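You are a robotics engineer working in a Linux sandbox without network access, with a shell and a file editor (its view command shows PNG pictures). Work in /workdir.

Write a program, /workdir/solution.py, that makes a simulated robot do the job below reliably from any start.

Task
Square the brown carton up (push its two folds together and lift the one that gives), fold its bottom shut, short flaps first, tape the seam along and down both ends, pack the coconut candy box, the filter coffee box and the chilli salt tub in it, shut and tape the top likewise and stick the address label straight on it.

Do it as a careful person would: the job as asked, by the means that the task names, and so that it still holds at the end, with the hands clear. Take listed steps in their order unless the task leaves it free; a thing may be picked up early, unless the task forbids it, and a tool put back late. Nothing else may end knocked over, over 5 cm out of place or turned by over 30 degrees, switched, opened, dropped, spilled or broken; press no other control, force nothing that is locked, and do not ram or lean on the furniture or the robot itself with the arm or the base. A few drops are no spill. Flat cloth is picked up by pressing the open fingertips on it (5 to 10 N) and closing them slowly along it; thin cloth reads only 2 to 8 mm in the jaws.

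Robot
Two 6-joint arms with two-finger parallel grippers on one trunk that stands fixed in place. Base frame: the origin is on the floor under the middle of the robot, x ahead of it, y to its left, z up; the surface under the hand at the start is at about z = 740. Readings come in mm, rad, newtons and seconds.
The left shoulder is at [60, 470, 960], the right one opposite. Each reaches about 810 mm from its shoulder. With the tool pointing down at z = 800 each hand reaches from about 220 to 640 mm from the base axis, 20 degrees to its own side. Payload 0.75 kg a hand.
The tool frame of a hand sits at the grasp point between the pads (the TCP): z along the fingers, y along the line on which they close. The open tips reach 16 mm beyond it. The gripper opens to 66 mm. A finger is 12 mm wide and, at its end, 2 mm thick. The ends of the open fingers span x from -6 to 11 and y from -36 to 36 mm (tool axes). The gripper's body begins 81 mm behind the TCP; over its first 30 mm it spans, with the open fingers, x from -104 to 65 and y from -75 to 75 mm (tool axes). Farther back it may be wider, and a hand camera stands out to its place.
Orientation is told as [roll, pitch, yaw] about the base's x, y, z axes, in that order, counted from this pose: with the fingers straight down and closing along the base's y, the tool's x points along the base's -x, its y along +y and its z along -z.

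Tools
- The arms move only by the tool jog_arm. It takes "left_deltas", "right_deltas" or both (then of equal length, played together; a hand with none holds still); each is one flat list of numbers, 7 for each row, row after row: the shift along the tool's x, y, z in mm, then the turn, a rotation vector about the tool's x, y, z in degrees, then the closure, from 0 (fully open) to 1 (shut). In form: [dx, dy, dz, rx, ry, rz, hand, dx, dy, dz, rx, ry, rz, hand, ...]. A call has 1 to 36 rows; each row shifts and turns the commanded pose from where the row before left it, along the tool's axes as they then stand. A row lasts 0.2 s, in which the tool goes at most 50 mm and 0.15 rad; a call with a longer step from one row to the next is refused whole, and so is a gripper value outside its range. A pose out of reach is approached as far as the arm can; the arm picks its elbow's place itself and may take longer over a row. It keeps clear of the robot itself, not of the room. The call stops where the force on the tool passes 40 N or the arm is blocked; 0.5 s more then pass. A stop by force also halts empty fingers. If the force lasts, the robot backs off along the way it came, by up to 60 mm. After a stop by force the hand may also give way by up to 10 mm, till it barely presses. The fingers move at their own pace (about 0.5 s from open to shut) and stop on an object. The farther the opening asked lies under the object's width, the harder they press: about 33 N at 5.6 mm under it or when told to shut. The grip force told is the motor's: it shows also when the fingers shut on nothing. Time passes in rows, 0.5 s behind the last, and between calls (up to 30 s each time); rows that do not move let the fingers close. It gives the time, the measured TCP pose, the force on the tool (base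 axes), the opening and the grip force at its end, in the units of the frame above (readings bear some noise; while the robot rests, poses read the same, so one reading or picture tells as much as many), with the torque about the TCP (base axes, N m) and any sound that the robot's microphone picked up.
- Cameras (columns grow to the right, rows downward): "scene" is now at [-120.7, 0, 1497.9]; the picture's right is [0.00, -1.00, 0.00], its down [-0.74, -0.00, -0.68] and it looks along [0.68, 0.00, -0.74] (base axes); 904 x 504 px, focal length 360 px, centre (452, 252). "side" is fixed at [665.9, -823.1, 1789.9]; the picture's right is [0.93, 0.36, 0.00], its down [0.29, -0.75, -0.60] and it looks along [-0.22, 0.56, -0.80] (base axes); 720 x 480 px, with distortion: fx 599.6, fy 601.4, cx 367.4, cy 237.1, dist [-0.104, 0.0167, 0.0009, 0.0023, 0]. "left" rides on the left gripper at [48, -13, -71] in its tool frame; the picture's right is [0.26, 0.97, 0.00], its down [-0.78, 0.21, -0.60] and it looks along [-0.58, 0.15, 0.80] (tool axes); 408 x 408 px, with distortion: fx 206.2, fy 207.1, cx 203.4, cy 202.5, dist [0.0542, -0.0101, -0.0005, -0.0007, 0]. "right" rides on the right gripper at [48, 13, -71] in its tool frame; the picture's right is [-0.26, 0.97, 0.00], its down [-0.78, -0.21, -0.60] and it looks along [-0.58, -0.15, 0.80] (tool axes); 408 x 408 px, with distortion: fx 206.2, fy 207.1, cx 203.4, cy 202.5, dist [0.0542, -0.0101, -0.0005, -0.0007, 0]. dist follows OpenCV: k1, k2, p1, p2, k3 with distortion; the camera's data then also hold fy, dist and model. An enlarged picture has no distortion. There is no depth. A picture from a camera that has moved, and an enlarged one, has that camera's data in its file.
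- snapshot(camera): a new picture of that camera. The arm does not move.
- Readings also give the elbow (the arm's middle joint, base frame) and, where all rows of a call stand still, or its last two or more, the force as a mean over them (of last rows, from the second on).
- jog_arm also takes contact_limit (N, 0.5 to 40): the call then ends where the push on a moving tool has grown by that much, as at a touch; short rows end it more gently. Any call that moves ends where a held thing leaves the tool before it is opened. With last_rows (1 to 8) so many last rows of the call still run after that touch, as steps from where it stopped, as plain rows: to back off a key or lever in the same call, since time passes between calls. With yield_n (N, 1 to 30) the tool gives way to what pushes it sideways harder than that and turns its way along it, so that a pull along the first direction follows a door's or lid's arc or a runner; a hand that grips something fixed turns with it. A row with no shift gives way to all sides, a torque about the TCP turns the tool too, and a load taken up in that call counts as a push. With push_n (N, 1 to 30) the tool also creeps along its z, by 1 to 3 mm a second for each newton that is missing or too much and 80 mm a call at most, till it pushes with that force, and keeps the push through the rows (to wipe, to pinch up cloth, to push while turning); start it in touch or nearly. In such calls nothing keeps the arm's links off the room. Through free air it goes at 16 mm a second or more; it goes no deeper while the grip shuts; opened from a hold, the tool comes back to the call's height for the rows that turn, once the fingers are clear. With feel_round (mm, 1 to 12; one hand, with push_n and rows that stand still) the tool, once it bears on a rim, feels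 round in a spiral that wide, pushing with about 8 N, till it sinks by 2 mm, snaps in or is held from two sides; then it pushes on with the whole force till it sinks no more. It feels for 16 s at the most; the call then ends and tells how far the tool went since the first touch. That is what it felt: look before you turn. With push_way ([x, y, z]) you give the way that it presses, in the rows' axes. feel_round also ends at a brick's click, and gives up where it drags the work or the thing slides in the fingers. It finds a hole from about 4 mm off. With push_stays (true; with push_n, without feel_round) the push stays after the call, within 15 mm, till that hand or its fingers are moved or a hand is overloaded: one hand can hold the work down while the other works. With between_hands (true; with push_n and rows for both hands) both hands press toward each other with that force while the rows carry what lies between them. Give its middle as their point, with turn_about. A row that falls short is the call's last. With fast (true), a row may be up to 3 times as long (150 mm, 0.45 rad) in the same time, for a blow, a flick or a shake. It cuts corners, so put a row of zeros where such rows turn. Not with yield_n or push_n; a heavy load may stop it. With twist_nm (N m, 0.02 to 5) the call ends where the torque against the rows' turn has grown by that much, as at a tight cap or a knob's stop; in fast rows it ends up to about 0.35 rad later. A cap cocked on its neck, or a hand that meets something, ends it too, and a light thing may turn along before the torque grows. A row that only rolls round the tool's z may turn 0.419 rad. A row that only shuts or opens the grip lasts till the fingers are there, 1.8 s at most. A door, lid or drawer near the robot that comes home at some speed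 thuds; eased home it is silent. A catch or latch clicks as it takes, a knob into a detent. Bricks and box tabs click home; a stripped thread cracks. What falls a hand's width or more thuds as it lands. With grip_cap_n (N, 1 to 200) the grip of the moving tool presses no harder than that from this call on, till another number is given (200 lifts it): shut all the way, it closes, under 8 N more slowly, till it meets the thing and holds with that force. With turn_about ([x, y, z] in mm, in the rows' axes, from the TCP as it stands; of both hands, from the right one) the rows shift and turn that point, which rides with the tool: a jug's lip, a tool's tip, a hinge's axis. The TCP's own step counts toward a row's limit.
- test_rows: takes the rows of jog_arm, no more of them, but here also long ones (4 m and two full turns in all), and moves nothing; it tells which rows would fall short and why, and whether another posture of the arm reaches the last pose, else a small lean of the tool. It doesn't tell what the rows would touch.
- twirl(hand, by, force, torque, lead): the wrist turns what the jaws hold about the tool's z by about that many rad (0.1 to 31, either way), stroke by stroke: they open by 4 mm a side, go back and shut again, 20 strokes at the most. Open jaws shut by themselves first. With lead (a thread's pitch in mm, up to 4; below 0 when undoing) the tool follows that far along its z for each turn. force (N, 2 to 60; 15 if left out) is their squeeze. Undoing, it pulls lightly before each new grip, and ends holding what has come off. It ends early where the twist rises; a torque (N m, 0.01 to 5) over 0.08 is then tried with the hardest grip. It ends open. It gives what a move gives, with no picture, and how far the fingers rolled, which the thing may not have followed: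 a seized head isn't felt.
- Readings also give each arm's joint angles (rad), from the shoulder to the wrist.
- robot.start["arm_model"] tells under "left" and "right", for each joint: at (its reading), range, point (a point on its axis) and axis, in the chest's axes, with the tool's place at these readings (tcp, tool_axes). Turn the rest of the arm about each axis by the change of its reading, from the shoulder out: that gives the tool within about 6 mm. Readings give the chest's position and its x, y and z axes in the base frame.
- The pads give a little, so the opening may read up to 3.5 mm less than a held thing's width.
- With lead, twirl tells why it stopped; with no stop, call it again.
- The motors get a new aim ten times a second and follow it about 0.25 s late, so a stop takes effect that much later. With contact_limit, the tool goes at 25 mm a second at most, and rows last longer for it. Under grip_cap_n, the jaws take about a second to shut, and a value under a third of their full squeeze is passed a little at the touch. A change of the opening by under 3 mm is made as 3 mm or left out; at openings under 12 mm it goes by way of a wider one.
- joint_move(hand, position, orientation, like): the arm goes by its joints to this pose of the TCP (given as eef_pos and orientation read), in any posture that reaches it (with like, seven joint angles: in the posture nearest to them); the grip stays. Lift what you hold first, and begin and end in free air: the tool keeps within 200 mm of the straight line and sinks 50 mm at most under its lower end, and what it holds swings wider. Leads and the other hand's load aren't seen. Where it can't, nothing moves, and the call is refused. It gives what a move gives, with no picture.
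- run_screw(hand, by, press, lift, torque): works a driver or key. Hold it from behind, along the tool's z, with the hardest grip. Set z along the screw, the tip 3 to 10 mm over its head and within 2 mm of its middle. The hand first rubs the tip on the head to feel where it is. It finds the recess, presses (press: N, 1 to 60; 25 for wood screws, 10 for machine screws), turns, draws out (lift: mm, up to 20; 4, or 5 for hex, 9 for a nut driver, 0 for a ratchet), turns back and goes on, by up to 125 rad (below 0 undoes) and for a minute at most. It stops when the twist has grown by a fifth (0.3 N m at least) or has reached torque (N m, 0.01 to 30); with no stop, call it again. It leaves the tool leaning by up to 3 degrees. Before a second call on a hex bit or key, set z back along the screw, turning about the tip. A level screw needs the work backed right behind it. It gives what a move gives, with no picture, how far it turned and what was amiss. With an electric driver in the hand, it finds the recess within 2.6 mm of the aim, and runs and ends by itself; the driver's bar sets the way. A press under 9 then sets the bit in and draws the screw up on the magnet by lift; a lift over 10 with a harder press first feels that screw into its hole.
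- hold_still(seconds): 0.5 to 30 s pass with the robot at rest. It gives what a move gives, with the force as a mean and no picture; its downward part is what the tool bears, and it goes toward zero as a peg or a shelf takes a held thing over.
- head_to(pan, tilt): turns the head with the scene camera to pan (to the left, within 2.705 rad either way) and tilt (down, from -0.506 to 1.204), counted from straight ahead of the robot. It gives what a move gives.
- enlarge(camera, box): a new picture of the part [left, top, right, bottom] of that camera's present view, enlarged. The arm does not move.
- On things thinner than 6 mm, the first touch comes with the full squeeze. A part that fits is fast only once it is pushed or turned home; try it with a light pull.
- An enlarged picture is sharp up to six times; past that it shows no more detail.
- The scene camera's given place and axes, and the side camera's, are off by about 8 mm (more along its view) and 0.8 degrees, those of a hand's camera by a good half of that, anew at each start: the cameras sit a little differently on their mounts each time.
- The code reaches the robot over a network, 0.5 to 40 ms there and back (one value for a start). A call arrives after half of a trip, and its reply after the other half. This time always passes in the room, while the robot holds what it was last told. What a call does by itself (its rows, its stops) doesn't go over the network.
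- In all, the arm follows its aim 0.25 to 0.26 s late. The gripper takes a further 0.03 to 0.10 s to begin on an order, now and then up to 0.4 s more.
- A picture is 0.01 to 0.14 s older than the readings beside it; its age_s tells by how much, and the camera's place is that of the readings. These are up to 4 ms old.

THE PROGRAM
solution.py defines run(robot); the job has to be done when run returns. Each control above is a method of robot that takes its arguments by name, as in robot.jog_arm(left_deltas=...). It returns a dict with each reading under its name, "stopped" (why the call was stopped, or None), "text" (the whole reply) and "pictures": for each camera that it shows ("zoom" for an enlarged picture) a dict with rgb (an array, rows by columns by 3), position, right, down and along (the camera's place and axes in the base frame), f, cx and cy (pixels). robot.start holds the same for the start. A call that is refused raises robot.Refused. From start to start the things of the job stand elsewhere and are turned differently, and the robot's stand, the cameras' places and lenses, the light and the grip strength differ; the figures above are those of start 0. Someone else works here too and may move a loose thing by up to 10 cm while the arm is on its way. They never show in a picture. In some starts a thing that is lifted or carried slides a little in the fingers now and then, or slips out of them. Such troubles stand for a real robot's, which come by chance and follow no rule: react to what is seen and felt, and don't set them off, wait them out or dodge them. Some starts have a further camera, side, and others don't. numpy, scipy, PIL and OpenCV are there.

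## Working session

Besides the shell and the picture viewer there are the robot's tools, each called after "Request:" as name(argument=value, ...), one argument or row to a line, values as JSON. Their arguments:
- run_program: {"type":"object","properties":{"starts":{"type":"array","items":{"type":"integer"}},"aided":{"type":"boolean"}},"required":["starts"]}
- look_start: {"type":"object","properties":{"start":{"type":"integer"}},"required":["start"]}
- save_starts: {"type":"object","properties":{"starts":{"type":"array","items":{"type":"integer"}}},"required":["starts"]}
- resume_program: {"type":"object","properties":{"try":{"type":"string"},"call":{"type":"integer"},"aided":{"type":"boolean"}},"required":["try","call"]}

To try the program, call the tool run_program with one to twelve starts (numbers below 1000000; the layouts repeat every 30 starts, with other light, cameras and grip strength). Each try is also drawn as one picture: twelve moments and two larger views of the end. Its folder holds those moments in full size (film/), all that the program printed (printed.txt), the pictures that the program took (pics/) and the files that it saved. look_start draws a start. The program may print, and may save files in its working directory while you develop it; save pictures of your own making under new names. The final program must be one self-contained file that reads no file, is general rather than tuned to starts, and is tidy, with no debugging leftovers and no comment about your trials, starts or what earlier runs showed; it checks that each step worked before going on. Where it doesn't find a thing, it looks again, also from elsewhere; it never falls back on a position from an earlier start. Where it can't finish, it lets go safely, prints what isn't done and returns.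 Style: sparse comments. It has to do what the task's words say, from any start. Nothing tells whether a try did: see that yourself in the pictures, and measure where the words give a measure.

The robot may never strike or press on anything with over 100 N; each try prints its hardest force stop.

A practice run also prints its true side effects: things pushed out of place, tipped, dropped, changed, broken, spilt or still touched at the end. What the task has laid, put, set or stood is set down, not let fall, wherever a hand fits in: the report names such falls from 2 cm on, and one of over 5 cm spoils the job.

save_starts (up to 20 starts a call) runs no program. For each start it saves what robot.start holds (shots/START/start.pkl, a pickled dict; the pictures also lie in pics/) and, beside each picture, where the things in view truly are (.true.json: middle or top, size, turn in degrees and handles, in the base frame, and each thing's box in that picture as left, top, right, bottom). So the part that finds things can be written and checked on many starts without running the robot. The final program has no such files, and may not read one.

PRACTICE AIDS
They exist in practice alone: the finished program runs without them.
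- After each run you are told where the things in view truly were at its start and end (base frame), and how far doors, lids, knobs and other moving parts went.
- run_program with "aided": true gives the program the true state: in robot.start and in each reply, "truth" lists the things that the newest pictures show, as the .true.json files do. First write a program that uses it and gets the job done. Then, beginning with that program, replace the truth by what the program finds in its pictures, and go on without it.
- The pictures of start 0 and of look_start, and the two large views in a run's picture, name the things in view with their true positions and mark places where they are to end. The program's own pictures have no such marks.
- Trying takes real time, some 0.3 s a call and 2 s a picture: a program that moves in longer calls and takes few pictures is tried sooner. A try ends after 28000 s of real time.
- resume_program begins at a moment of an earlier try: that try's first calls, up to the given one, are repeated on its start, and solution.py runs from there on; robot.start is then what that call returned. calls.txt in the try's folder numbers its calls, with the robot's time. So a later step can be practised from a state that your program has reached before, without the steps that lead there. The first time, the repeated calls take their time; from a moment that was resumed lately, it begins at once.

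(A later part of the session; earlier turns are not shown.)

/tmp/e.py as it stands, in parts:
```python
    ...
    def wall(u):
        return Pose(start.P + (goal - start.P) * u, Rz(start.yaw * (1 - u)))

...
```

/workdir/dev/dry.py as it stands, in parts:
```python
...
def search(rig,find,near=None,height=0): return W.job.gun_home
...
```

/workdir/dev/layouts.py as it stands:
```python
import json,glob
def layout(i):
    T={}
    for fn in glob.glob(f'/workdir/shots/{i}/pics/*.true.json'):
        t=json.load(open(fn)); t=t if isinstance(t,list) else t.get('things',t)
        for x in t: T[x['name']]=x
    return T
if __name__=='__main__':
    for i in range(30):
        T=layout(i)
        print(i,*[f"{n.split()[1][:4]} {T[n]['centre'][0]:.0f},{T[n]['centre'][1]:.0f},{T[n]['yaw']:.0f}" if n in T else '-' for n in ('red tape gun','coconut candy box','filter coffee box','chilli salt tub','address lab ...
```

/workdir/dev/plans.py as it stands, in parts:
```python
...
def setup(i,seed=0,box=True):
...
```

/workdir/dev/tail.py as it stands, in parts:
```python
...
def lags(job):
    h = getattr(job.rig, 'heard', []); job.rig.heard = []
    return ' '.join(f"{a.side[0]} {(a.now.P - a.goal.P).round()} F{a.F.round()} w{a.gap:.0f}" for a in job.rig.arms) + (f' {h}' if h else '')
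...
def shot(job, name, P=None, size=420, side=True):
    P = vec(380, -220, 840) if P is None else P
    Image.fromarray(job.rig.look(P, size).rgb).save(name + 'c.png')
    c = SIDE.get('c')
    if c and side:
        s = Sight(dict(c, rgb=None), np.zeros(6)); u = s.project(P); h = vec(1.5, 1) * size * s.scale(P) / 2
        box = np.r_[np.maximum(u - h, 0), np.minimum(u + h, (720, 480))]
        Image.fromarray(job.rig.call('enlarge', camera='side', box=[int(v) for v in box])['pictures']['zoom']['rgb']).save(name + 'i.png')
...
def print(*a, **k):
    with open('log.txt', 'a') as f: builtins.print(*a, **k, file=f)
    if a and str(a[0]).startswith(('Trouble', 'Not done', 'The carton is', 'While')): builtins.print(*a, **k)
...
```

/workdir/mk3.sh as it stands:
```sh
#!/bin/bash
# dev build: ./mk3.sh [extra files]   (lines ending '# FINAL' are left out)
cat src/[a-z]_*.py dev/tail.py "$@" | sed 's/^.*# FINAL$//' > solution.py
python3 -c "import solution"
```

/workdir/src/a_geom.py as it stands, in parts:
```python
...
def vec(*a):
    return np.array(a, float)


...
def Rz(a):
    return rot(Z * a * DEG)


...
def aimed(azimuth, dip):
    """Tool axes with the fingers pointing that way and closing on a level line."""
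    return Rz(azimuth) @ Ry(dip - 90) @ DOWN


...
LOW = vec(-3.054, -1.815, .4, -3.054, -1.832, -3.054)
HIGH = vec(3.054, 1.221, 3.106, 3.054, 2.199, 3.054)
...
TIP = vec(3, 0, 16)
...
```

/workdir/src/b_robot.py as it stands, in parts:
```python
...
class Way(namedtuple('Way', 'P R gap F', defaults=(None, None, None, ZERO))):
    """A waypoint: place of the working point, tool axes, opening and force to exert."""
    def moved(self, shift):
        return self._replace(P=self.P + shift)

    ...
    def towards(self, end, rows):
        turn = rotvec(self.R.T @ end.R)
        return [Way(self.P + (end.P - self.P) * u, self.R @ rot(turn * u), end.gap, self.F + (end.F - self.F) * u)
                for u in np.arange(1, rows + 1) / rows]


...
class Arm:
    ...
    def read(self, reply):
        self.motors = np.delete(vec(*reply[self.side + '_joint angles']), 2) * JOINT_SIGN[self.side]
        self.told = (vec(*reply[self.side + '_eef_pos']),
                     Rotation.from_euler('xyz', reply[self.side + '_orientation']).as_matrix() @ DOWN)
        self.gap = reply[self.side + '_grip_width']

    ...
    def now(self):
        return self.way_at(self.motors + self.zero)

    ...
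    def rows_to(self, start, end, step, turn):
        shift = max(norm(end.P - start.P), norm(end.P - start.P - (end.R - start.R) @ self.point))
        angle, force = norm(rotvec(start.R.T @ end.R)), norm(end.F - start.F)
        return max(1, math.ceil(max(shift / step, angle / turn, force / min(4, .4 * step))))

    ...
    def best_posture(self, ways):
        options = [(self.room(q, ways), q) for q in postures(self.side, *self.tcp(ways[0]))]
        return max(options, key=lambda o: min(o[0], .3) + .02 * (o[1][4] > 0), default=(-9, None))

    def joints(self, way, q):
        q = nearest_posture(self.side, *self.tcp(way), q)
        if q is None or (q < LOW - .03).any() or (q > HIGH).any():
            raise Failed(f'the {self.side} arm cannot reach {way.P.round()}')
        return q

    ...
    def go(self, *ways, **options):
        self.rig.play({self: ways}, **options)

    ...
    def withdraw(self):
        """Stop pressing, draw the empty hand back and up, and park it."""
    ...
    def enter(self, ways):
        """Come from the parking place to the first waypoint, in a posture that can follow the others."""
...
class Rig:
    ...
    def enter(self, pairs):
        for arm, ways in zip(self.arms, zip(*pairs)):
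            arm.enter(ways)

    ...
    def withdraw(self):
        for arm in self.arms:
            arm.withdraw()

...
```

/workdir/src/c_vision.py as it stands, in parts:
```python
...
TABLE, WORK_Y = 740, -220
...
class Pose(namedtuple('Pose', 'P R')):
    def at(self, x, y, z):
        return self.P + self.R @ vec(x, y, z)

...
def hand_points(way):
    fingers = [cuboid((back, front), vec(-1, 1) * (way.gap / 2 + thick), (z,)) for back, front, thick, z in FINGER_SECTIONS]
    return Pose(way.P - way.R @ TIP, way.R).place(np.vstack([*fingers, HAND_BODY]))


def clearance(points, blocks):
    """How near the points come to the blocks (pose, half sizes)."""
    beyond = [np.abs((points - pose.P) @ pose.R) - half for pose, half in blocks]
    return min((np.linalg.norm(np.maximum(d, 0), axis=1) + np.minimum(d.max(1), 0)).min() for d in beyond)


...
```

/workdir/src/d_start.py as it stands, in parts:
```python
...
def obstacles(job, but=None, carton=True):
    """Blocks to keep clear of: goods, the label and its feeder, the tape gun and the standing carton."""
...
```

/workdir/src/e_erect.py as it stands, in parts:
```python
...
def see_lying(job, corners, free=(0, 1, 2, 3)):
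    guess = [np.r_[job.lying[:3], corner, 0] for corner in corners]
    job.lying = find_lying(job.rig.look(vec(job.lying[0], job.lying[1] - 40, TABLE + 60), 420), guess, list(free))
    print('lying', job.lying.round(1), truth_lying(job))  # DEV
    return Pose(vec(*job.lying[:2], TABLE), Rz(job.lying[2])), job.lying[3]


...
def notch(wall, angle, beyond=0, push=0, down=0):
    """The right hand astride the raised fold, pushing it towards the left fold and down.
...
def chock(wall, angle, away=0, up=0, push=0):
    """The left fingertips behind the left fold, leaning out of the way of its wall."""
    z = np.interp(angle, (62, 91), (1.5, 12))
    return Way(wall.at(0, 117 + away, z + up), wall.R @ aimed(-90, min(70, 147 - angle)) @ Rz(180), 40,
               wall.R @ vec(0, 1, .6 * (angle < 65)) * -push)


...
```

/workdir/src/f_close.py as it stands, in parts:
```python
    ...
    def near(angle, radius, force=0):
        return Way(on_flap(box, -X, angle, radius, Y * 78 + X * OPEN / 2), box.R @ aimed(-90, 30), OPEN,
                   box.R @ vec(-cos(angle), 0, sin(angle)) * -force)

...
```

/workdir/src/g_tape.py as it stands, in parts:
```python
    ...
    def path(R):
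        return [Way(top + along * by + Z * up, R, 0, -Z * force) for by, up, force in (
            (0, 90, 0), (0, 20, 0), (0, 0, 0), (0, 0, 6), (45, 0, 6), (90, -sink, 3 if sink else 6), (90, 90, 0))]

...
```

```bash
cd /workdir && cp keep/sol_118.py solution.py; cut -c1-260 runs/121_start28/log.txt; echo; grep -a -E "inject|drag|gripped \(.*35" runs/121_start58/log.txt | cut -c1-200; grep -a -E "^(lying|risen|upright|top|pushed)" runs/121_start58/log.txt | cut -c1-220; ls runs/121_start28
```

```text
q0.99 e1.00 good green [0.9 0.53] good red [0.23 0.15 0.98 0.66 0.27 0.19 0.6 0.53] good card [0.91 0.79] errors candy [1.8 -3.3] 0.0 coffee [2.4 -4.2] -0.5 salt [2 -4.8] -24.0 tape [-0.1 -1.3] -1.0 label [1.9 -4.8] 0.2 work [365 -220 740]
edge 270.0
MARK survey 51 t 56
goal [380 -80 740] [19, 43]
q0.99 e1.00 flat [366.1 -126.8 14.5 2 0] | true [366.0, -124.0, 742.0] 15.0 tilt 0 wall 2.0
q0.99 e1.00 settled [7.28 10.61] l [-4 3 0] F[-2 4 20] w0 r [-4 0 -1] F[-2 -2 17] w0
q0.99 e1.00 flat [383.6 -82.8 0.5 2 0] | true [383.0, -79.0, 742.0] 1.0 tilt 0 wall 2.0
q0.99 e1.00 q0.99 e1.00 touch left [748 744.7 743.3 740.9 738 738 737.7 738.3] aim 734.5; touch right [752.6 749.2 746.8 744.2 741.3 740.4 740.3 740] aim 735.5; cal 28 0.68 [5.2 -10.7 -17] [1.1 -0.4 0.4 -5.4 -1.8 -1] [-0.8 3.7 -0.4] [0.3 0 0.4 -1.2 0 2.4] [0.2
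q1.00 e1.00 pushed l [-1 -1 0] F[-4 17 14] w0 r [2 0 1] F[-3 -10 4] w0
sweep 0 l [0 -1 -1] F[-6 22 13] w0 r [4 0 3] F[-5 -20 2] w0
q1.00 e1.00 lying [388.7 -82.2 2.5 13.5 -0.8] | true [386.0, -79.0, 742.0] 3.0 tilt 0 wall 13.3
top l [-1 -2 0] F[2 4 11] w0 r [-2 5 1] F[-3 -5 -2] w0 | true [385.0, -81.0, 743.0] 2.0 tilt 0 wall 70.3
q0.99 e1.00 lying [386.2 -82.7 1.8 22.2 0] | true [385.0, -80.0, 742.0] 2.0 tilt 0 wall 22.6
q0.99 e1.00 lying [386.7 -82.7 1.8 22.2 0] | true [385.0, -80.0, 742.0] 2.0 tilt 0 wall 22.6
q0.99 e1.00 lying [386.2 -83.2 1.5 22.6 0] | true [385.0, -80.0, 742.0] 2.0 tilt 0 wall 22.6
STOP 118 stopped in row 21 (left hand): the force on the tool passed its limit at 40 N (the readings are from after the stop); the commande
Trouble squaring the carton up: stopped in row 21 (left hand): the force on the tool passed its limit at 40 N (the readings are from after the stop); the commanded pose is now the measured one.
  FAILED call 118 t 141 l [0 0 0] F[-6 9 2] w40 r [0 0 0] F[6 2 2] w51  ['square:1179', 'both:420', 'play:409']
q0.99 e1.00 lying [381.7 4.8 2.2 29.4 0] | true [381.0, 8.0, 742.0] 2.0 tilt 0 wall 28.8
q0.99 e1.00 lying [381.2 4.8 2.2 29.4 0] | true [381.0, 8.0, 742.0] 2.0 tilt 0 wall 28.8
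q0.99 e1.00 lying [381.7 4.8 2.2 29.4 0] | true [381.0, 8.0, 742.0] 2.0 tilt 0 wall 28.8
STOP 139 stopped in row 5 (left hand): the force on the tool passed its limit at 40 N (the readings are from after the stop); the commanded
Trouble squaring the carton up: stopped in row 5 (left hand): the force on the tool passed its limit at 40 N (the readings are from after the stop); the commanded pose is now the measured one.
  FAILED call 139 t 159 l [0 0 0] F[2 -3 2] w40 r [0 0 0] F[3 2 -1] w35 | true [386 -66 782] 1.0 tilt 0 wall 28.8 bot [0, 0, 0, 0] top [0, 0, 0, 0] ['square:1178', 'both:420', 'play:409']
q0.99 e1.00 lying [385.2 -2.7 0.2 29.9 0] | true [384.0, 1.0, 742.0] 1.0 tilt 0 wall 29.2
q0.99 e1.00 lying [385.2 -2.7 0.5 29.9 0] | true [384.0, 1.0, 742.0] 1.0 tilt 0 wall 29.2
q0.99 e1.00 lying [385.2 -2.7 0.5 29.9 0] | true [384.0, 1.0, 742.0] 1.0 tilt 0 wall 29.2
STOP 160 stopped in row 5 (left hand): the force on the tool passed its limit at 40 N (the readings are from after the stop); the commanded
Trouble squaring the carton up: stopped in row 5 (left hand): the force on the tool passed its limit at 40 N (the readings are from after the stop); the commanded pose is now the measured one.
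  FAILED call 160 t 176 l [0 0 0] F[-1 2 4] w40 r [0 0 0] F[6 4 -4] w35 | true [388 -72 783] -1.0 tilt 0 wall 29.8 bot [0, 0, 0, 0] top [0, 0, 0, 0] ['square:1178', 'both:420', 'play:409']
q0.99 e1.00 lying [389.7 -10.7 -1.5 30.2 0] | true [388.0, -7.0, 742.0] -1.0 tilt 0 wall 29.6
q0.99 e1.00 lying [390.2 -10.2 -1.5 30.2 0] | true [388.0, -7.0, 742.0] -1.0 tilt 0 wall 29.6
q0.99 e1.00 lying [389.7 -10.7 -1.5 30.2 0] | true [388.0, -7.0, 742.0] -1.0 tilt 0 wall 29.6
STOP 181 stopped in row 6 (left hand): the force on the tool passed its limit at 40 N (the readings are from after the stop); the commanded
Trouble squaring the carton up: stopped in row 6 (left hand): the force on the tool passed its limit at 40 N (the readings are from after the stop); the commanded pose is now the measured one.
  FAILED call 181 t 194 l [0 0 0] F[-1 0 4] w40 r [0 0 0] F[5 1 -3] w36 | true [390 -81 782] -1.0 tilt 0 wall 25.9 bot [0, 0, 0, 0] top [0, 0, 0, 0] ['square:1178', 'both:420', 'play:409']
q0.99 e1.00 lying [394.7 -16.2 -1.5 26 0] | true [393.0, -13.0, 742.0] -1.0 tilt 0 wall 26.0
q0.99 e1.00 lying [394.7 -16.2 -1.5 26.4 0] | true [393.0, -13.0, 742.0] -1.0 tilt 0 wall 26.0
q0.99 e1.00 lying [394.7 -16.7 -1.8 26.4 0] | true [393.0, -13.0, 742.0] -1.0 tilt 0 wall 26.0
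STOP 202 stopped in row 6 (left hand): the force on the tool passed its limit at 40 N (the readings are from after the stop); the commanded
Trouble squaring the carton up: stopped in row 6 (left hand): the force on the tool passed its limit at 40 N (the readings are from after the stop); the commanded pose is now the measured one.
  FAILED call 202 t 212 l [0 0 0] F[0 0 4] w40 r [0 0 0] F[4 3 -3] w35 | true [394 -89 780] -3.0 tilt 0 wall 27.1 bot [0, 0, 0, 0] top [0, 0, 0, 0] ['square:1178', 'both:420', 'play:409']
Not done: squaring the carton up, standing it bottom up, folding the bottom shut, taping the bottom, turning the carton upright, packing the goods, folding the top shut, taping the top, sticking the label on.

good green [0.93 0.53] good red [0.97 0.63] good card [0.89 0.75] inject card [577 63 763] [38 -58 0]
good green [0.93 0.53] good red [0.97 0.63] good card [0.89 0.76] inject card [616 7 763] [-1 -2 0]
gripped (330, 35, 0) l [-1 -2 -2] F[-3 4 4] w52 r [2 2 -7] F[1 0 1] w64
top l [1 0 1] F[0 6 14] w0 r [-1 5 2] F[-4 -5 -3] w0 | true [385.0, -82.0, 743.0] 2.0 tilt 0 wall 70.2
risen l [-2 -2 0] F[8 -4 -6] w40 r [-2 5 -1] F[2 -1 17] w50 | true [382.0, -85.0, 742.0] 2.0 tilt 0 wall 95.2
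upright l [2 0 0] F[4 -5 -7] w40 r [-2 3 -2] F[-3 -3 14] w53 | true [382.0, -85.0, 742.0] 2.0 tilt 0 wall 103.8
calls.txt
fail119c.png
fail119i.png
fail140c.png
fail140i.png
fail161c.png
fail161i.png
fail182c.png
fail182i.png
fail203c.png
fail203i.png
film
film.png
log.txt
pics
printed.txt
solution.py
state2.pkl
```

```bash
cd /workdir && python3 - <<'EOF'
from PIL import Image
d='runs/121_start28/'
fs=[d+f for f in ('fail119c.png','fail119i.png','fail140c.png','fail140i.png')]
ims=[Image.open(f).convert('RGB') for f in fs]
ims=[im.resize((int(im.width*480/im.height),480)) for im in ims]
W=max(im.width for im in ims)
m=Image.new('RGB',(W*2,960))
for i,im in enumerate(ims): m.paste(im,(i%2*W,i//2*480))
m=m.point(lambda v:int(255*(v/255)**.7))
m.save('v/m.png')
EOF
grep -a -h "^risen" runs/1[01]*/log.txt runs/09*/log.txt runs/12*/log.txt | cut -c1-120 | awk '{print}' | sort | uniq | wc -l;  grep -a -h "^risen" runs/1[0-2]*/log.txt | cut -c1-120 | shuf -n 30 --random-source=solution.py; grep -a -l "squaring the carton up: stopped" runs/*/printed.txt
```

```text
114
risen l [-2 -3 -1] F[8 -8 -7] w40 r [-1 3 -2] F[-3 -2 14] w50 | true [367.0, -179.0, 742.0] 3.0 tilt 0 wall 94.6
risen l [-1 -2 -2] F[7 -7 -7] w40 r [-3 5 -2] F[-4 -4 16] w49 | true [377.0, -123.0, 742.0] 3.0 tilt 0 wall 95.6
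risen l [-4 0 -6] F[8 -7 -10] w40 r [-3 5 -1] F[-3 -3 17] w52 | true [371.0, -132.0, 745.0] 0.0 tilt 2 wall 94.7
risen l [-1 -2 -1] F[8 -3 -7] w40 r [-3 5 -2] F[1 -2 15] w50 | true [393.0, -70.0, 742.0] 4.0 tilt 0 wall 94.6
risen l [-2 -3 -1] F[7 -4 -6] w40 r [-3 4 -2] F[-1 -4 15] w50 | true [391.0, -67.0, 742.0] 3.0 tilt 0 wall 94.0
risen l [-2 -3 0] F[6 -4 -5] w40 r [-3 5 -1] F[-4 -5 15] w49 | true [360.0, -166.0, 742.0] 1.0 tilt 0 wall 94.6
risen l [-2 2 -9] F[9 -10 -11] w40 r [-3 4 0] F[-9 -6 17] w54 | true [344.0, -161.0, 744.0] 3.0 tilt 1 wall 91.8
risen l [-1 -1 -1] F[7 -5 -7] w40 r [-3 6 -3] F[-3 -4 15] w49 | true [399.0, -110.0, 742.0] 2.0 tilt 0 wall 95.0
risen l [-1 -3 0] F[6 -5 -6] w40 r [-2 4 -2] F[-3 -4 16] w51 | true [361.0, -87.0, 742.0] 2.0 tilt 0 wall 94.7
risen l [-1 0 -3] F[7 -5 -7] w40 r [-3 5 0] F[-5 -4 15] w49 | true [384.0, -159.0, 742.0] 5.0 tilt 0 wall 93.9
risen l [-2 -3 -2] F[8 -7 -8] w40 r [-3 4 -1] F[-6 -4 17] w49 | true [375.0, -141.0, 742.0] 1.0 tilt 0 wall 95.5
risen l [-3 -3 -2] F[7 -6 -6] w40 r [-3 6 -1] F[-5 -5 15] w50 | true [375.0, -138.0, 742.0] 0.0 tilt 0 wall 95.0
risen l [-1 -2 -1] F[7 -6 -7] w40 r [-2 4 -1] F[-4 -3 12] w48 
risen l [-1 0 -3] F[6 -2 -7] w40 r [-4 6 -2] F[-1 -4 16] w51 | true [374.0, -94.0, 742.0] 5.0 tilt 0 wall 95.0
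risen l [-1 -2 -2] F[10 -8 -6] w40 r [-4 5 -2] F[-4 -3 14] w50 | true [372.0, -182.0, 742.0] 0.0 tilt 0 wall 94.5
risen l [-1 -2 -1] F[7 -7 -6] w40 r [-3 5 -1] F[-6 -4 14] w51 | true [353.0, -167.0, 742.0] 2.0 tilt 0 wall 94.2
risen l [-3 0 -6] F[9 -8 -11] w40 r [-2 5 0] F[-5 -4 18] w51 | true [381.0, -132.0, 745.0] 1.0 tilt 2 wall 94.8
risen l [-5 -1 -8] F[8 -9 -10] w40 r [-2 5 -1] F[-2 -3 15] w51 
risen l [-5 -2 -6] F[7 -6 -11] w40 r [-4 5 -2] F[-4 -4 15] w52 | true [373.0, -84.0, 745.0] 2.0 tilt 2 wall 95.9
risen l [-2 -3 0] F[8 -7 -6] w40 r [-3 5 -1] F[-3 -4 17] w50 | true [380.0, -136.0, 742.0] 3.0 tilt 0 wall 95.1
risen l [-2 -2 -1] F[7 -6 -6] w40 r [-1 2 -2] F[0 -4 13] w50 | true [353.0, -115.0, 742.0] 3.0 tilt 0 wall 93.2
risen l [-2 -2 -1] F[8 -7 -7] w40 r [-2 5 -2] F[-5 -4 15] w49 | true [380.0, -124.0, 742.0] 4.0 tilt 0 wall 95.2
risen l [-1 -2 -2] F[6 -6 -7] w40 r [-3 4 -2] F[-6 -4 17] w51 | true [332.0, -163.0, 742.0] 3.0 tilt 0 wall 93.9
risen l [-2 -4 -1] F[7 -6 -6] w40 r [-3 5 -1] F[-2 -4 16] w50 | true [376.0, -137.0, 742.0] 3.0 tilt 0 wall 95.2
risen l [-3 -2 -2] F[8 -6 -8] w40 r [-3 5 -2] F[-3 -5 16] w50 | true [376.0, -126.0, 742.0] 3.0 tilt 0 wall 95.1
risen l [-2 -2 -1] F[7 -5 -7] w40 r [-3 5 -1] F[-4 -5 15] w49 | true [375.0, -136.0, 742.0] 3.0 tilt 0 wall 95.3
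risen l [-3 -4 0] F[5 -4 -6] w40 r [-3 5 -1] F[-1 -2 16] w50 | true [381.0, -116.0, 742.0] 3.0 tilt 0 wall 95.1
risen l [-4 -3 -5] F[8 -5 -10] w40 r [-4 5 -1] F[0 -3 18] w51 | true [369.0, -96.0, 745.0] 3.0 tilt 2 wall 96.4
risen l [-2 -1 -2] F[7 -4 -6] w40 r [-3 7 -1] F[1 -1 16] w49 | true [371.0, -97.0, 742.0] 3.0 tilt 0 wall 95.1
risen l [-3 -2 0] F[6 -4 -7] w40 r [-2 4 -2] F[0 -4 17] w49 | true [382.0, -120.0, 742.0] 3.0 tilt 0 wall 95.1
runs/068_start0/printed.txt
runs/068_start17/printed.txt
runs/071_start0/printed.txt
runs/071_start11/printed.txt
runs/071_start114/printed.txt
runs/071_start26/printed.txt
runs/072_start18/printed.txt
runs/072_start26/printed.txt
runs/073_start0/printed.txt
runs/073_start127/printed.txt
runs/073_start18/printed.txt
runs/073_start19/printed.txt
runs/073_start26/printed.txt
runs/074_start127/printed.txt
runs/075_start18/printed.txt
runs/075_start19/printed.txt
runs/094_start13/printed.txt
runs/116_start226/printed.txt
runs/118_start236/printed.txt
runs/121_start28/printed.txt
```

View /workdir/v/m.png

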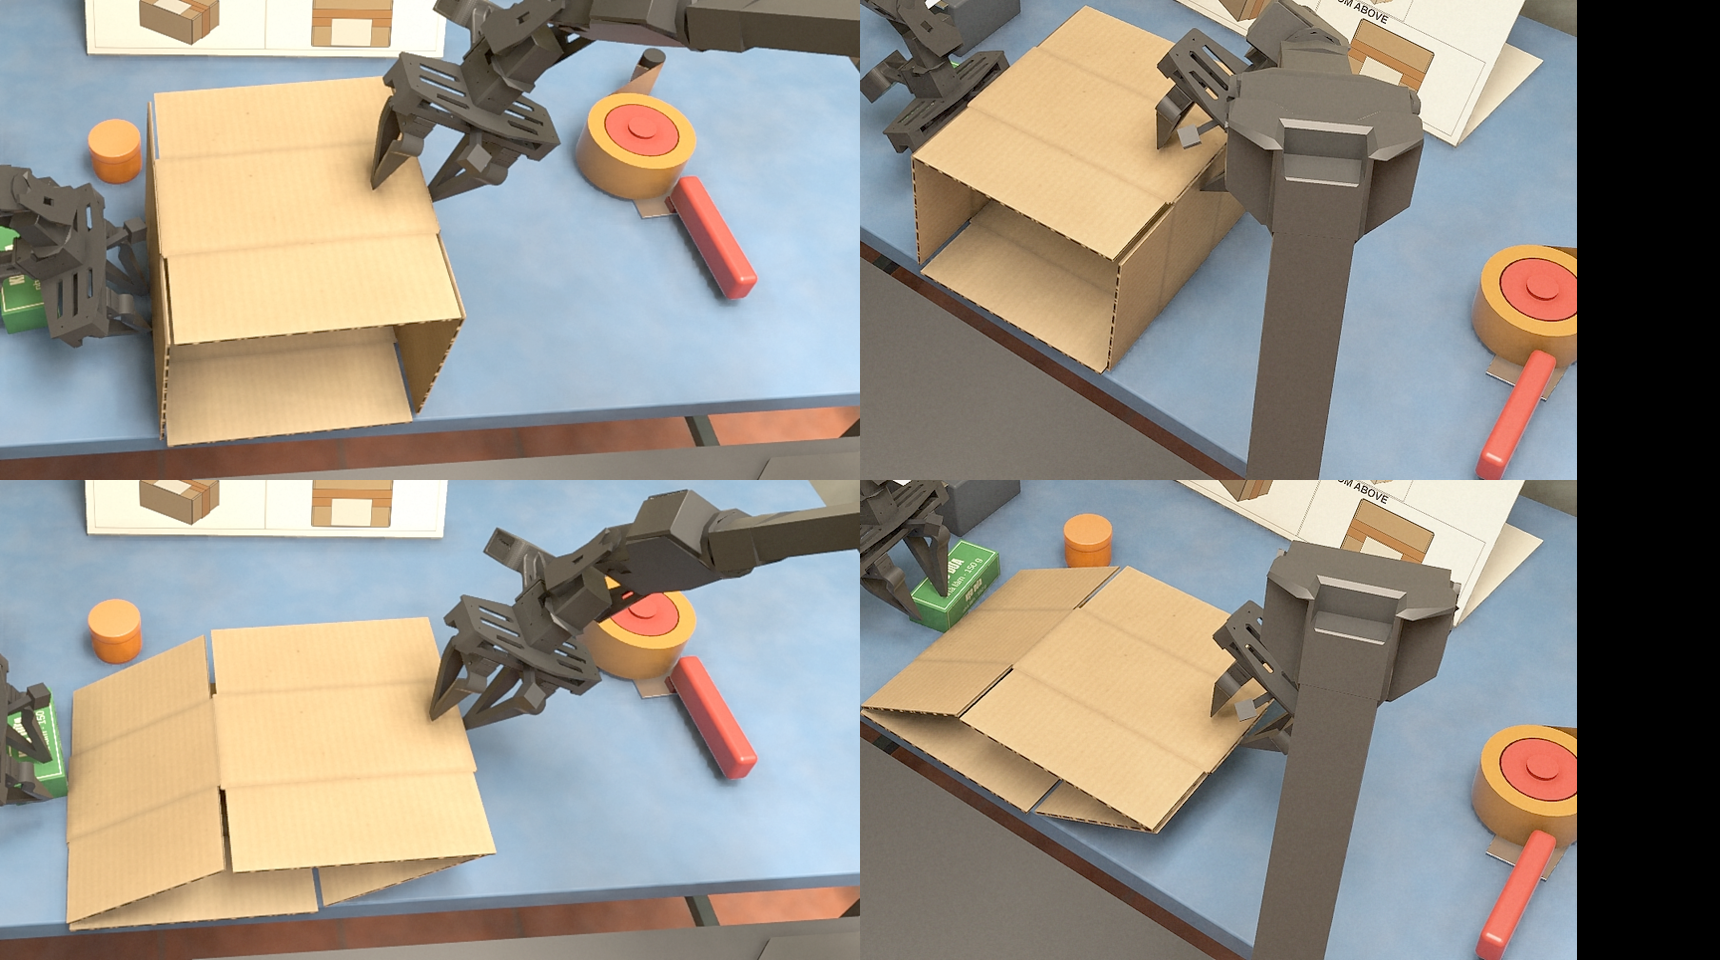

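```bash
cd /workdir && sed -n 105,135p runs/121_start28/calls.txt | tr '\n' ';'; echo; ls runs/121_start28/pics | grep png | sed -n 28,60p | tr '\n' ' '; ls runs/121_start28/film; cat dev/pics.py
```

```text
105 123.7 s joint_move;106 123.7 s enlarge;107 123.9 s snapshot;108 125.8 s joint_move;109 127.6 s joint_move;110 128.9 s jog_arm;111 130.5 s joint_move;112 131.8 s joint_move;113 133.0 s jog_arm;114 133.1 s enlarge;115 133.2 s snapshot;116 134.4 s jog_arm;117 136.4 s jog_arm;118 141.0 s jog_arm;119 141.0 s snapshot;120 141.1 s enlarge;121 141.5 s enlarge;122 143.9 s jog_arm;123 145.5 s joint_move;124 147.7 s jog_arm;125 148.9 s joint_move;126 148.9 s enlarge;127 149.4 s snapshot;128 149.4 s enlarge;129 149.6 s snapshot;130 150.4 s joint_move;131 152.0 s joint_move;132 152.7 s jog_arm;133 153.8 s joint_move;134 155.1 s joint_move;135 156.3 s jog_arm;
057_zoom.png 059_scene.png 061_zoom.png 062_scene.png 071_zoom.png 083_zoom.png 084_scene.png 085_zoom.png 094_zoom.png 106_zoom.png 111_zoom.png 112_scene.png 114_scene.png 117_zoom.png 118_scene.png 124_zoom.png 125_scene.png 133_zoom.png 134_scene.png 139_scene.png 140_zoom.png 141_zoom.png 147_zoom.png 148_scene.png 149_zoom.png 150_scene.png 157_zoom.png 158_scene.png 161_scene.png 162_zoom.png 163_zoom.png 168_zoom.png 169_scene.png 00_0s.png
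01_22s.png
02_44s.png
03_68s.png
04_87s.png
05_108s.png
06_124s.png
07_141s.png
08_156s.png
09_185s.png
10_202s.png
11_219s.png
# python3 dev/pics.py RUN_startN t0 t1 [cols width]: montage of the program's pictures between two robot times
import sys,glob,json
from PIL import Image, ImageDraw
d='/workdir/runs/'+sys.argv[1]; t0,t1=map(float,sys.argv[2:4]); cols,w=(map(int,sys.argv[4:6]) if len(sys.argv)>4 else (4,400))
ts=[(int(l.split()[0]),float(l.split()[1])) for l in open(d+'/calls.txt') if 'enlarge' in l]
fs=sorted(glob.glob(d+'/pics/*_zoom.png'),key=lambda f:int(f.split('/')[-1].split('_')[0]))
print(len(ts),len(fs))
sel=[(n,t,f) for (n,t),f in zip(ts,fs) if t0<=t<=t1]
h=int(w*.56); out=Image.new('RGB',(cols*w,h*((len(sel)+cols-1)//cols)))
for i,(n,t,f) in enumerate(sel):
    im=Image.open(f).convert('RGB'); im.thumbnail((w,h)); ImageDraw.Draw(im).text((4,4),f'call {n} t {t} {f.split("/")[-1][:4]}',fill='yellow'); out.paste(im,(i%cols*w,i//cols*h))
out.save('/workdir/v/m.png')
```

```bash
cd /workdir && python3 - <<'EOF'
from PIL import Image, ImageDraw
d='runs/121_start28/pics/'
fs=['112_scene.png','118_scene.png','125_scene.png','134_scene.png','139_scene.png','148_scene.png']
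m=Image.new('RGB',(1800,800))
for i,f in enumerate(fs):
    im=Image.open(d+f).convert('RGB').crop((330,215,540,355)).resize((600,400),Image.LANCZOS); ImageDraw.Draw(im).text((4,4),f,fill='yellow'); m.paste(im,(i%3*600,i//3*400))
m.point(lambda v:int(255*(v/255)**.7)).save('v/m.png')
EOF
python3 - <<'EOF'
import re
for r in ('094_start13','116_start226'):
    print(r, open(f'/workdir/runs/{r}/printed.txt').read()[:600])
EOF
grep -a -A6 "^STOP" /workdir/runs/094_start13/log.txt | head -20 | cut -c1-230
```

```text
094_start13 Trouble squaring the carton up: stopped in row 4 (right hand): the force on the tool passed its limit at 40 N (the readings are from after the stop); the commanded pose is now the measured one.
Trouble the tape gun has slipped out of the fingers
Trouble the tape gun has slipped out of the fingers
Trouble the tape gun has slipped out of the fingers
Trouble the tape gun is not seen in the hand
While letting go: the tape gun has slipped out of the fingers
Trouble the tape gun has slipped out of the fingers
Trouble the handle of the tape gun is not in the fingers
Trouble the handle of the tape gun
116_start226 Trouble squaring the carton up: stopped in row 2 (right hand): the force on the tool passed its limit at 40 N (the readings are from after the stop); the commanded pose is now the measured one.
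The carton is packed, taped and labelled.

STOP 63 stopped in row 4 (right hand): the force on the tool passed its limit at 40 N (the readings are from after the stop); the commande
Trouble squaring the carton up: stopped in row 4 (right hand): the force on the tool passed its limit at 40 N (the readings are from after the stop); the commanded pose is now the measured one.
  FAILED call 63 t 69 l [0 0 0] F[6 -7 0] w0 r [0 0 0] F[7 0 1] w0 | true [328 -249 746] -2.0 tilt 0 wall 2.0 bot [0, 0, 0, 0] top [0, 0, 0, 0] ['make_room:1040', 'both:411', 'play:400']
q0.99 e1.00 lying [325.1 -170.9 -2.2 1.2 0] | true [330.0, -170.0, 742.0] -2.0 tilt 0 wall 2.0
goal [355 -160 740] [13, 12]
q0.99 e1.00 flat [325.2 -169.7 -2.5 2 0] | true [330.0, -170.0, 742.0] -2.0 tilt 0 wall 2.0
q1.00 e1.00 settled [6.215 13.23] l [-4 4 -1] F[-6 15 19] w0 r [-4 -1 -1] F[0 -2 15] w0
--
STOP 205 stopped in row 3 (right hand): the held thing left the tool; the commanded pose is now the measured one
STOP 206 stopped in row 2 (right hand): the held thing left the tool; the commanded pose is now the measured one
crease l [2 1 1] F[0 0 2] w61 r [1 0 0] F[5 1 -3] w17 | true [365 -217 872] 2.0 tilt 90 wall 88.3 bot [0, 60, 0, 157] top [0, 1, 1, 0]
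box [363.5 -214.5 0.2] 0.99 0.99 | true [364 -215 871] 2.0 tilt 90 wall 88.0 bot [0, 60, 0, 94] top [0, 1, 1, 0]
box [364.5 -215 0.2] 0.99 0.99 | true [364 -215 871] 2.0 tilt 90 wall 88.0 bot [0, 60, 0, 94] top [0, 1, 1, 0]
unmoved [1 -0.5 0] 0.0
pin l [0 -3 -2] F[3 -4 16] w40 r [1 0 -4] F[-5 -2 -2] w0 | true [365 -215 871] 2.0 tilt 90 wall 88.0 bot [0, 105, 0, 94] top [1, 1, 0, 0]
far l [1 -3 -3] F[3 -3 16] w40 r [-3 -1 2] F[-1 -4 18] w0 | true [364 -215 872] 1.0 tilt 90 wall 88.7 bot [90, 105, 0, 94] top [1, 1, -1, 0]
--
STOP 267 stopped in row 6 (right hand): the held thing left the tool; the commanded pose is now the measured one
Trouble the tape gun has slipped out of the fingers
  FAILED call 268 t 342 l [4 0 -10] F[1 0 2] w66 r [0 0 0] F[-4 3 0] w0 | true [366 -214 871] 1.0 tilt 90 wall 88.8 bot [53, 88, 50, 94] top [2, 1, -1, 0] ['take_gun:1481', 'go:275', 'play:393']
```

View /workdir/v/m.png

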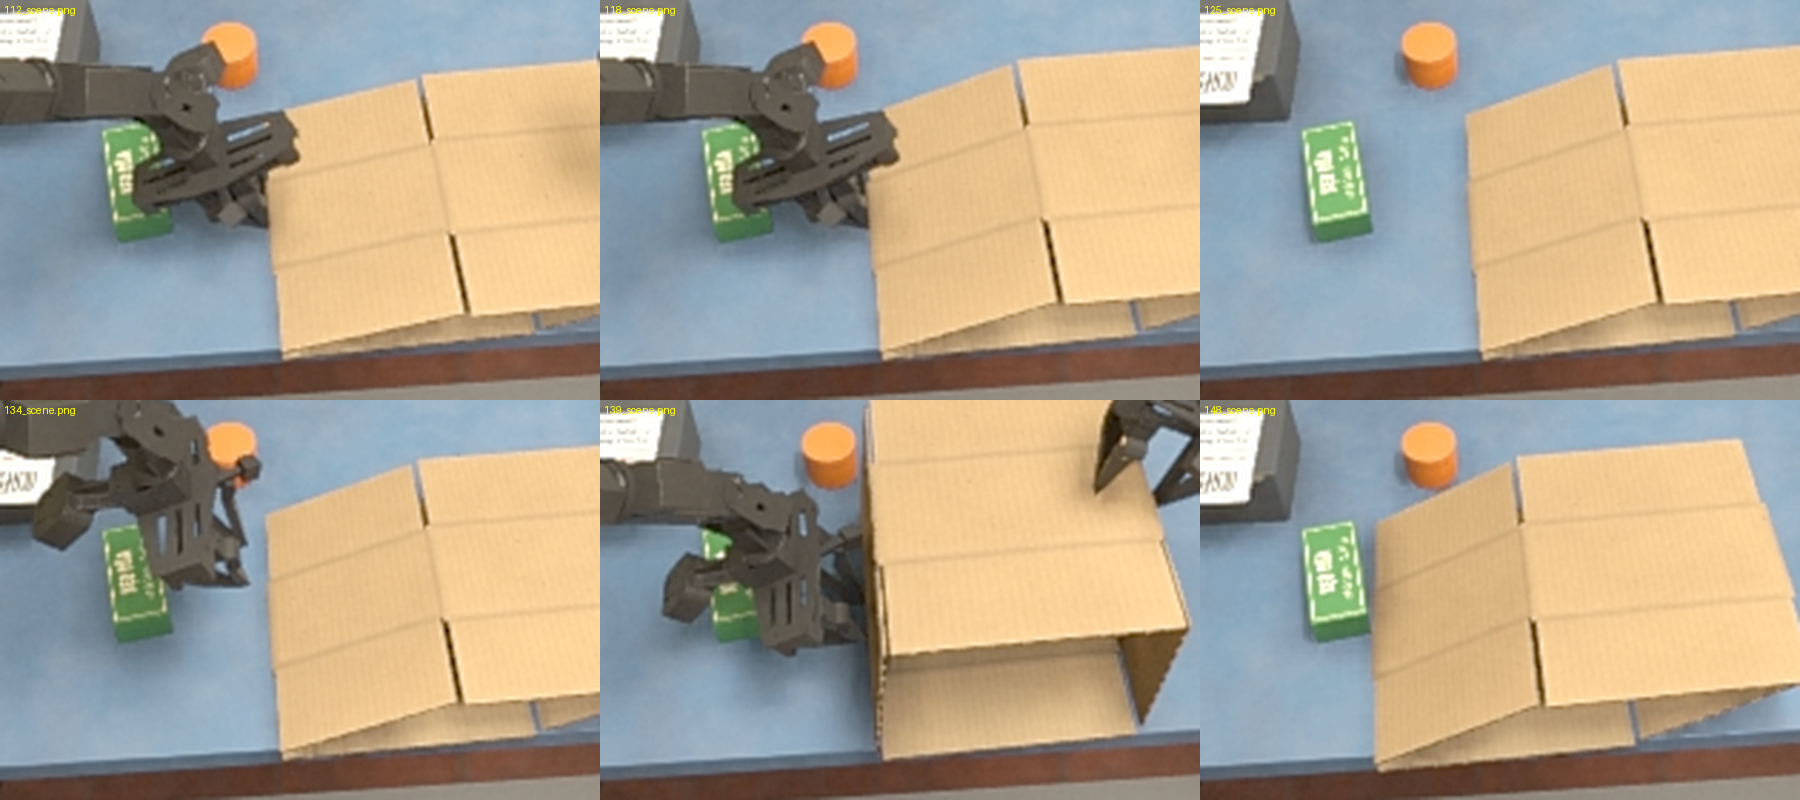

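```bash
cd /workdir && cat > /tmp/rise.py <<'EOF'
import sys; sys.path.insert(0,'/workdir/dev')
from dry import *
from plans import setup
np.set_printoptions(precision=2,suppress=True,linewidth=200)
for i,P,yaw,corner in ((28,(386,-83),1.5,22.6),(26,(378,-172),1.5,22)):
    job=setup(i,box=False); wall=Pose(vec(*P,TABLE),Rz(yaw)); left,right=job.rig.arms
    rise = [(chock(wall, angle, push=push), notch(wall, angle, 0, push, down)) for angle, push, down in (
        (30, 10, 0), (42, 8, 0), (52, 6, 0), (62, 5, 1), (72, 5, 2), (82, 5, 2), (91, 5, 3), (91, 5, 14)) if angle > corner]
    first=notch(wall,corner,4); near = chock(wall, corner, 12, 14), first.moved(wall.R @ vec(0, -30, 15))
    room,q=left.best_posture([near[0].moved(Z*80)]+[r[0] for r in rise]+[chock(wall, 91, 30, 1)])
    print(i,'room',room)
    last=(chock(wall,corner,push=3),first); n=0; ob=obstacles(job)
    for ends in rise+[(chock(wall, 91, 30, 1), notch(wall, 100, 0, 2, 15))]:
        c=max(a.rows_to(o,w,12,.12) for a,o,w in zip(job.rig.arms,last,ends))
        for w in last[0].towards(ends[0],c):
            n+=1; q1=left.joints(w,q); pts=hand_points(w)
            k=np.argmin([clearance(p[None],ob[:3]) for p in pts])
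            print(n,q1,'step',np.abs(q1-q).max().round(2),'goods',round(clearance(pts,ob[:3])),((pts[k]-w.P)@w.R+TIP).round(),'z',round(pts[k][2]-TABLE)); q=q1
        last=ends
print(LOW,HIGH)
EOF
python3 /tmp/rise.py
```

```text
28 room 0.4550784496041458
1 [-0.84  0.77  1.5  -0.38  0.64 -2.16] step 0.2 goods 36 [-100.  -22.  -94.] z 70
2 [-0.84  0.77  1.5  -0.38  0.64 -2.16] step 0.0 goods 36 [-100.  -22.  -94.] z 70
3 [-0.84  0.77  1.5  -0.38  0.64 -2.16] step 0.0 goods 36 [-100.  -22.  -94.] z 70
4 [-0.84  0.77  1.5  -0.38  0.64 -2.16] step 0.0 goods 36 [-100.  -22.  -94.] z 70
5 [-0.84  0.77  1.5  -0.38  0.64 -2.16] step 0.0 goods 36 [-100.  -22.  -94.] z 70
6 [-0.84  0.77  1.5  -0.38  0.64 -2.16] step 0.0 goods 36 [-100.  -22.  -94.] z 70
7 [-0.84  0.77  1.5  -0.38  0.64 -2.16] step 0.0 goods 36 [-100.  -22.  -94.] z 70
8 [-0.84  0.77  1.5  -0.38  0.64 -2.16] step 0.0 goods 36 [-100.  -22.  -94.] z 70
9 [-0.84  0.77  1.5  -0.38  0.64 -2.16] step 0.0 goods 36 [-100.  -22.  -94.] z 70
10 [-0.84  0.77  1.5  -0.38  0.64 -2.16] step 0.0 goods 36 [-100.  -22.  -94.] z 70
11 [-0.84  0.77  1.5  -0.38  0.64 -2.16] step 0.0 goods 36 [-100.  -22.  -94.] z 70
12 [-0.84  0.77  1.5  -0.38  0.64 -2.16] step 0.0 goods 36 [-100.  -22.  -94.] z 70
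13 [-0.84  0.76  1.5  -0.38  0.64 -2.16] step 0.0 goods 37 [-100.  -22.  -94.] z 71
14 [-0.84  0.76  1.5  -0.38  0.65 -2.16] step 0.0 goods 38 [-100.  -22.  -94.] z 72
15 [-0.84  0.76  1.5  -0.37  0.65 -2.17] step 0.0 goods 39 [-100.  -22.  -94.] z 73
16 [-0.83  0.75  1.52 -0.43  0.62 -2.11] step 0.05 goods 37 [-100.  -22.  -94.] z 71
17 [-0.83  0.74  1.54 -0.48  0.6  -2.06] step 0.06 goods 34 [-100.  -22.  -94.] z 68
18 [-0.82  0.73  1.57 -0.54  0.57 -1.99] step 0.06 goods 31 [-100.  -22.  -94.] z 65
19 [-0.8   0.72  1.62 -0.73  0.52 -1.8 ] step 0.2 goods 22 [-100.  -22.  -94.] z 55
20 [-0.77  0.71  1.67 -0.95  0.5  -1.57] step 0.23 goods 14 [-100.  -22.  -94.] z 46
21 [-0.77  0.71  1.67 -0.95  0.5  -1.57] step 0.0 goods 14 [-100.  -22.  -94.] z 46
22 [-0.77  0.71  1.67 -0.95  0.5  -1.57] step 0.0 goods 14 [-100.  -22.  -94.] z 46
23 [-0.77  0.71  1.67 -0.95  0.5  -1.57] step 0.0 goods 14 [-100.  -22.  -94.] z 46
24 [-0.76  0.7   1.71 -0.98  0.5  -1.53] step 0.04 goods 21 [-100.  -22.  -94.] z 46
25 [-0.74  0.68  1.74 -1.01  0.5  -1.49] step 0.04 goods 20 [-27. -46. -50.] z 51
26 [-0.73  0.67  1.77 -1.03  0.5  -1.44] step 0.04 goods 17 [-27. -46. -50.] z 51
26 room 0.2556453936666663
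1 [-0.96  0.97  1.08 -0.26  0.81 -2.4 ] step 0.19 goods 30 [-27.  46. -50.] z 53
2 [-0.96  0.97  1.08 -0.26  0.81 -2.4 ] step 0.0 goods 30 [-27.  46. -50.] z 53
3 [-0.96  0.97  1.08 -0.26  0.81 -2.4 ] step 0.0 goods 30 [-27.  46. -50.] z 53
4 [-0.96  0.97  1.08 -0.26  0.81 -2.4 ] step 0.0 goods 30 [-27.  46. -50.] z 53
5 [-0.96  0.97  1.08 -0.26  0.81 -2.4 ] step 0.0 goods 30 [-27.  46. -50.] z 53
6 [-0.96  0.97  1.08 -0.26  0.81 -2.4 ] step 0.0 goods 30 [-27.  46. -50.] z 53
7 [-0.96  0.97  1.08 -0.26  0.81 -2.4 ] step 0.0 goods 30 [-27.  46. -50.] z 53
8 [-0.96  0.97  1.08 -0.26  0.81 -2.4 ] step 0.0 goods 30 [-27.  46. -50.] z 53
9 [-0.96  0.97  1.08 -0.26  0.81 -2.4 ] step 0.0 goods 30 [-27.  46. -50.] z 53
10 [-0.96  0.97  1.08 -0.26  0.81 -2.4 ] step 0.0 goods 30 [-27.  46. -50.] z 53
11 [-0.96  0.97  1.08 -0.26  0.81 -2.4 ] step 0.0 goods 30 [-27.  46. -50.] z 53
12 [-0.96  0.97  1.08 -0.26  0.81 -2.4 ] step 0.0 goods 30 [-27.  46. -50.] z 53
13 [-0.96  0.96  1.08 -0.26  0.82 -2.41] step 0.0 goods 30 [-27.  46. -50.] z 54
14 [-0.96  0.96  1.09 -0.26  0.82 -2.41] step 0.0 goods 31 [-27.  46. -50.] z 56
15 [-0.96  0.96  1.09 -0.26  0.82 -2.41] step 0.0 goods 31 [-17. -42. -27.] z 39
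16 [-0.96  0.94  1.12 -0.3   0.78 -2.37] step 0.04 goods 30 [-17. -42. -27.] z 39
17 [-0.95  0.93  1.16 -0.33  0.74 -2.33] step 0.04 goods 28 [-100.  -22.  -94.] z 68
18 [-0.94  0.91  1.19 -0.38  0.71 -2.29] step 0.04 goods 25 [-100.  -22.  -94.] z 65
19 [-0.93  0.89  1.27 -0.52  0.62 -2.15] step 0.14 goods 15 [-100.  -22.  -94.] z 55
20 [-0.91  0.87  1.34 -0.69  0.54 -1.98] step 0.18 goods 6 [-100.  -22.  -94.] z 46
21 [-0.91  0.87  1.34 -0.69  0.54 -1.98] step 0.0 goods 6 [-100.  -22.  -94.] z 46
22 [-0.91  0.87  1.34 -0.69  0.54 -1.98] step 0.0 goods 6 [-100.  -22.  -94.] z 46
23 [-0.91  0.87  1.34 -0.69  0.54 -1.98] step 0.0 goods 6 [-100.  -22.  -94.] z 46
24 [-0.9   0.85  1.39 -0.73  0.53 -1.93] step 0.05 goods 10 [-100.  -22.  -94.] z 46
25 [-0.89  0.82  1.43 -0.76  0.52 -1.88] step 0.05 goods 16 [-17.  42. -27.] z 37
26 [-0.87  0.8   1.48 -0.79  0.51 -1.84] step 0.05 goods 12 [-17.  42. -27.] z 37
[-3.05 -1.81  0.4  -3.05 -1.83 -3.05] [3.05 1.22 3.11 3.05 2.2  3.05]
```

```bash
cd /workdir && python3 - <<'EOF'
import glob,re
rows=[]
for f in glob.glob('runs/*/log.txt'):
    run,st=re.search(r'(\d+)_start(\d+)',f).groups()
    if int(run)<80: continue
    for l in open(f,errors='ignore'):
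        m=re.search(r'risen l \[(.*?)\] F\[(.*?)\].*?(tilt.*)?$',l)
        if m: rows.append((int(st)%30,int(st),run,m.group(1),m.group(2),re.findall(r'tilt (\d+) wall ([\d.]+)',l)))
import itertools
for k,g in itertools.groupby(sorted(rows),key=lambda r:r[0]):
    print(k,' | '.join(f"{r[3].split()[2]}/{r[4].split()[2]}{'t'+r[5][0][0] if r[5] and r[5][0][0]!='0' else ''}" for r in g))
EOF
```

```text
0 -1/-7
1 -7/-10t2 | -6/-10t2
2 -7/-9t2 | -6/-10t2 | -3/-8 | -1/-6 | -9/-10t1
3 -8/-12t1 | -7/-10t1 | -2/-8 | -5/-10t2 | -2/-6 | -5/-10t2 | -5/-10t1 | -1/-8 | -3/-7 | -6/-10
4 -1/-6 | -1/-7 | -1/-6 | -3/-5 | -1/-5
5 -1/-7 | 0/-6 | -1/-6 | -2/-6 | -4/-8 | -8/-10t1
6 -2/-7 | -2/-6 | -8/-12t1
7 -2/-6 | -2/-6 | -9/-11t1 | -2/-7
8 -1/-7 | -1/-7 | 0/-7 | -8/-11t1
9 -3/-8
10 -2/-6 | -1/-6 | -7/-11t2 | -1/-6 | -7/-11t1 | -1/-6
11 -8/-12t1 | -2/-8 | -3/-8 | -8/-12t1
12 -1/-6 | -9/-12t1 | -2/-7 | -9/-12t1 | -9/-11t1 | -3/-6 | -5/-12t2
13 -6/-11t2 | -1/-7 | -1/-6 | -7/-10t2 | 0/-5 | -8/-11t1
14 -8/-12t1 | -6/-11t2 | -6/-11t2 | -6/-11t2
15 -2/-7
16 0/-7 | -7/-12t2 | -8/-12t1 | -2/-8
17 -1/-9 | -2/-6 | -6/-11t1 | -1/-7 | -2/-7 | -6/-9t2
18 -6/-12t2 | -7/-12t2 | -6/-10t2
19 -3/-6 | -4/-7 | -2/-6 | -10/-12t1 | -1/-6 | -1/-6 | 0/-5 | -2/-8 | -2/-6
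20 -6/-11t2 | -8/-11t1 | -9/-11t1 | -9/-11t1 | -7/-11t2 | -7/-10t2 | -1/-7 | -9/-11t1
21 -1/-6 | -3/-7 | -1/-8
22 -7/-11 | -7/-11t2 | -7/-10t1
23 0/-6 | -9/-12t1
24 -7/-10t2 | -6/-11t2 | -7/-10t2 | -5/-9t2 | -7/-11t2 | -8/-10t2 | -6/-10t2 | -6/-11t1 | -7/-11t1
25 -6/-10t2 | -6/-10t2 | -6/-11t2 | -6/-10t2
26 -7/-9t2 | -9/-11t1 | -2/-7 | -8/-10 | -3/-5
27 -7/-10t2 | -9/-12t1 | -7/-10t2 | -2/-7 | -7/-10t2
28 -1/-7 | -1/-7 | 0/-6 | 0/-6 | 0/-7
29 -2/-7 | -6/-11t2 | -1/-7 | -2/-7 | 0/-7
```

```bash
cd /workdir && cat > dev/lean.py <<'EOF'

LAST=2
def square(job):
    rig,left=job.rig,job.left
    rig.withdraw()
    wall,corner=see_lying(job,(job.lying[3],))
    def w(dip,z,away=8): return Way(wall.at(0,117+away,z),wall.R@aimed(-90,dip)@Rz(180),40)
    left.enter([w(70,100),w(70,12),w(56,12)])
    for turn in (.06,.12,.148):
        for k in range(3):
            try:
                left.go(w(70,70)); left.go(w(65,70),w(56,70),turn=turn,hold=3); print('air',turn,lags(job))
            except Failed as e: print('air',turn,e)
    left.go(w(70,70),w(70,12),step=15)
    for dip in (66,62,59,56,53,50,47,44,41):
        try: left.go(w(dip,12),turn=.03)
        except Failed as e: print('lean',dip,e); shot(job,f'lean{dip}',left.now.P,300); break
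        pts=hand_points(left.now)
        print('lean',dip,'is',round(np.degrees(np.arcsin(-left.now.R[2,2])),1),'model',round(clearance(pts,obstacles(job)[:3])),lags(job))
        if dip in (56,47): shot(job,f'lean{dip}',left.now.P+Y*80,300)
        if left.F[2]>28: break
    left.go(w(65,40),w(70,100))
    job.lying[3]=90
EOF
./mk3.sh dev/lean.py
```

```text
(no output)
```

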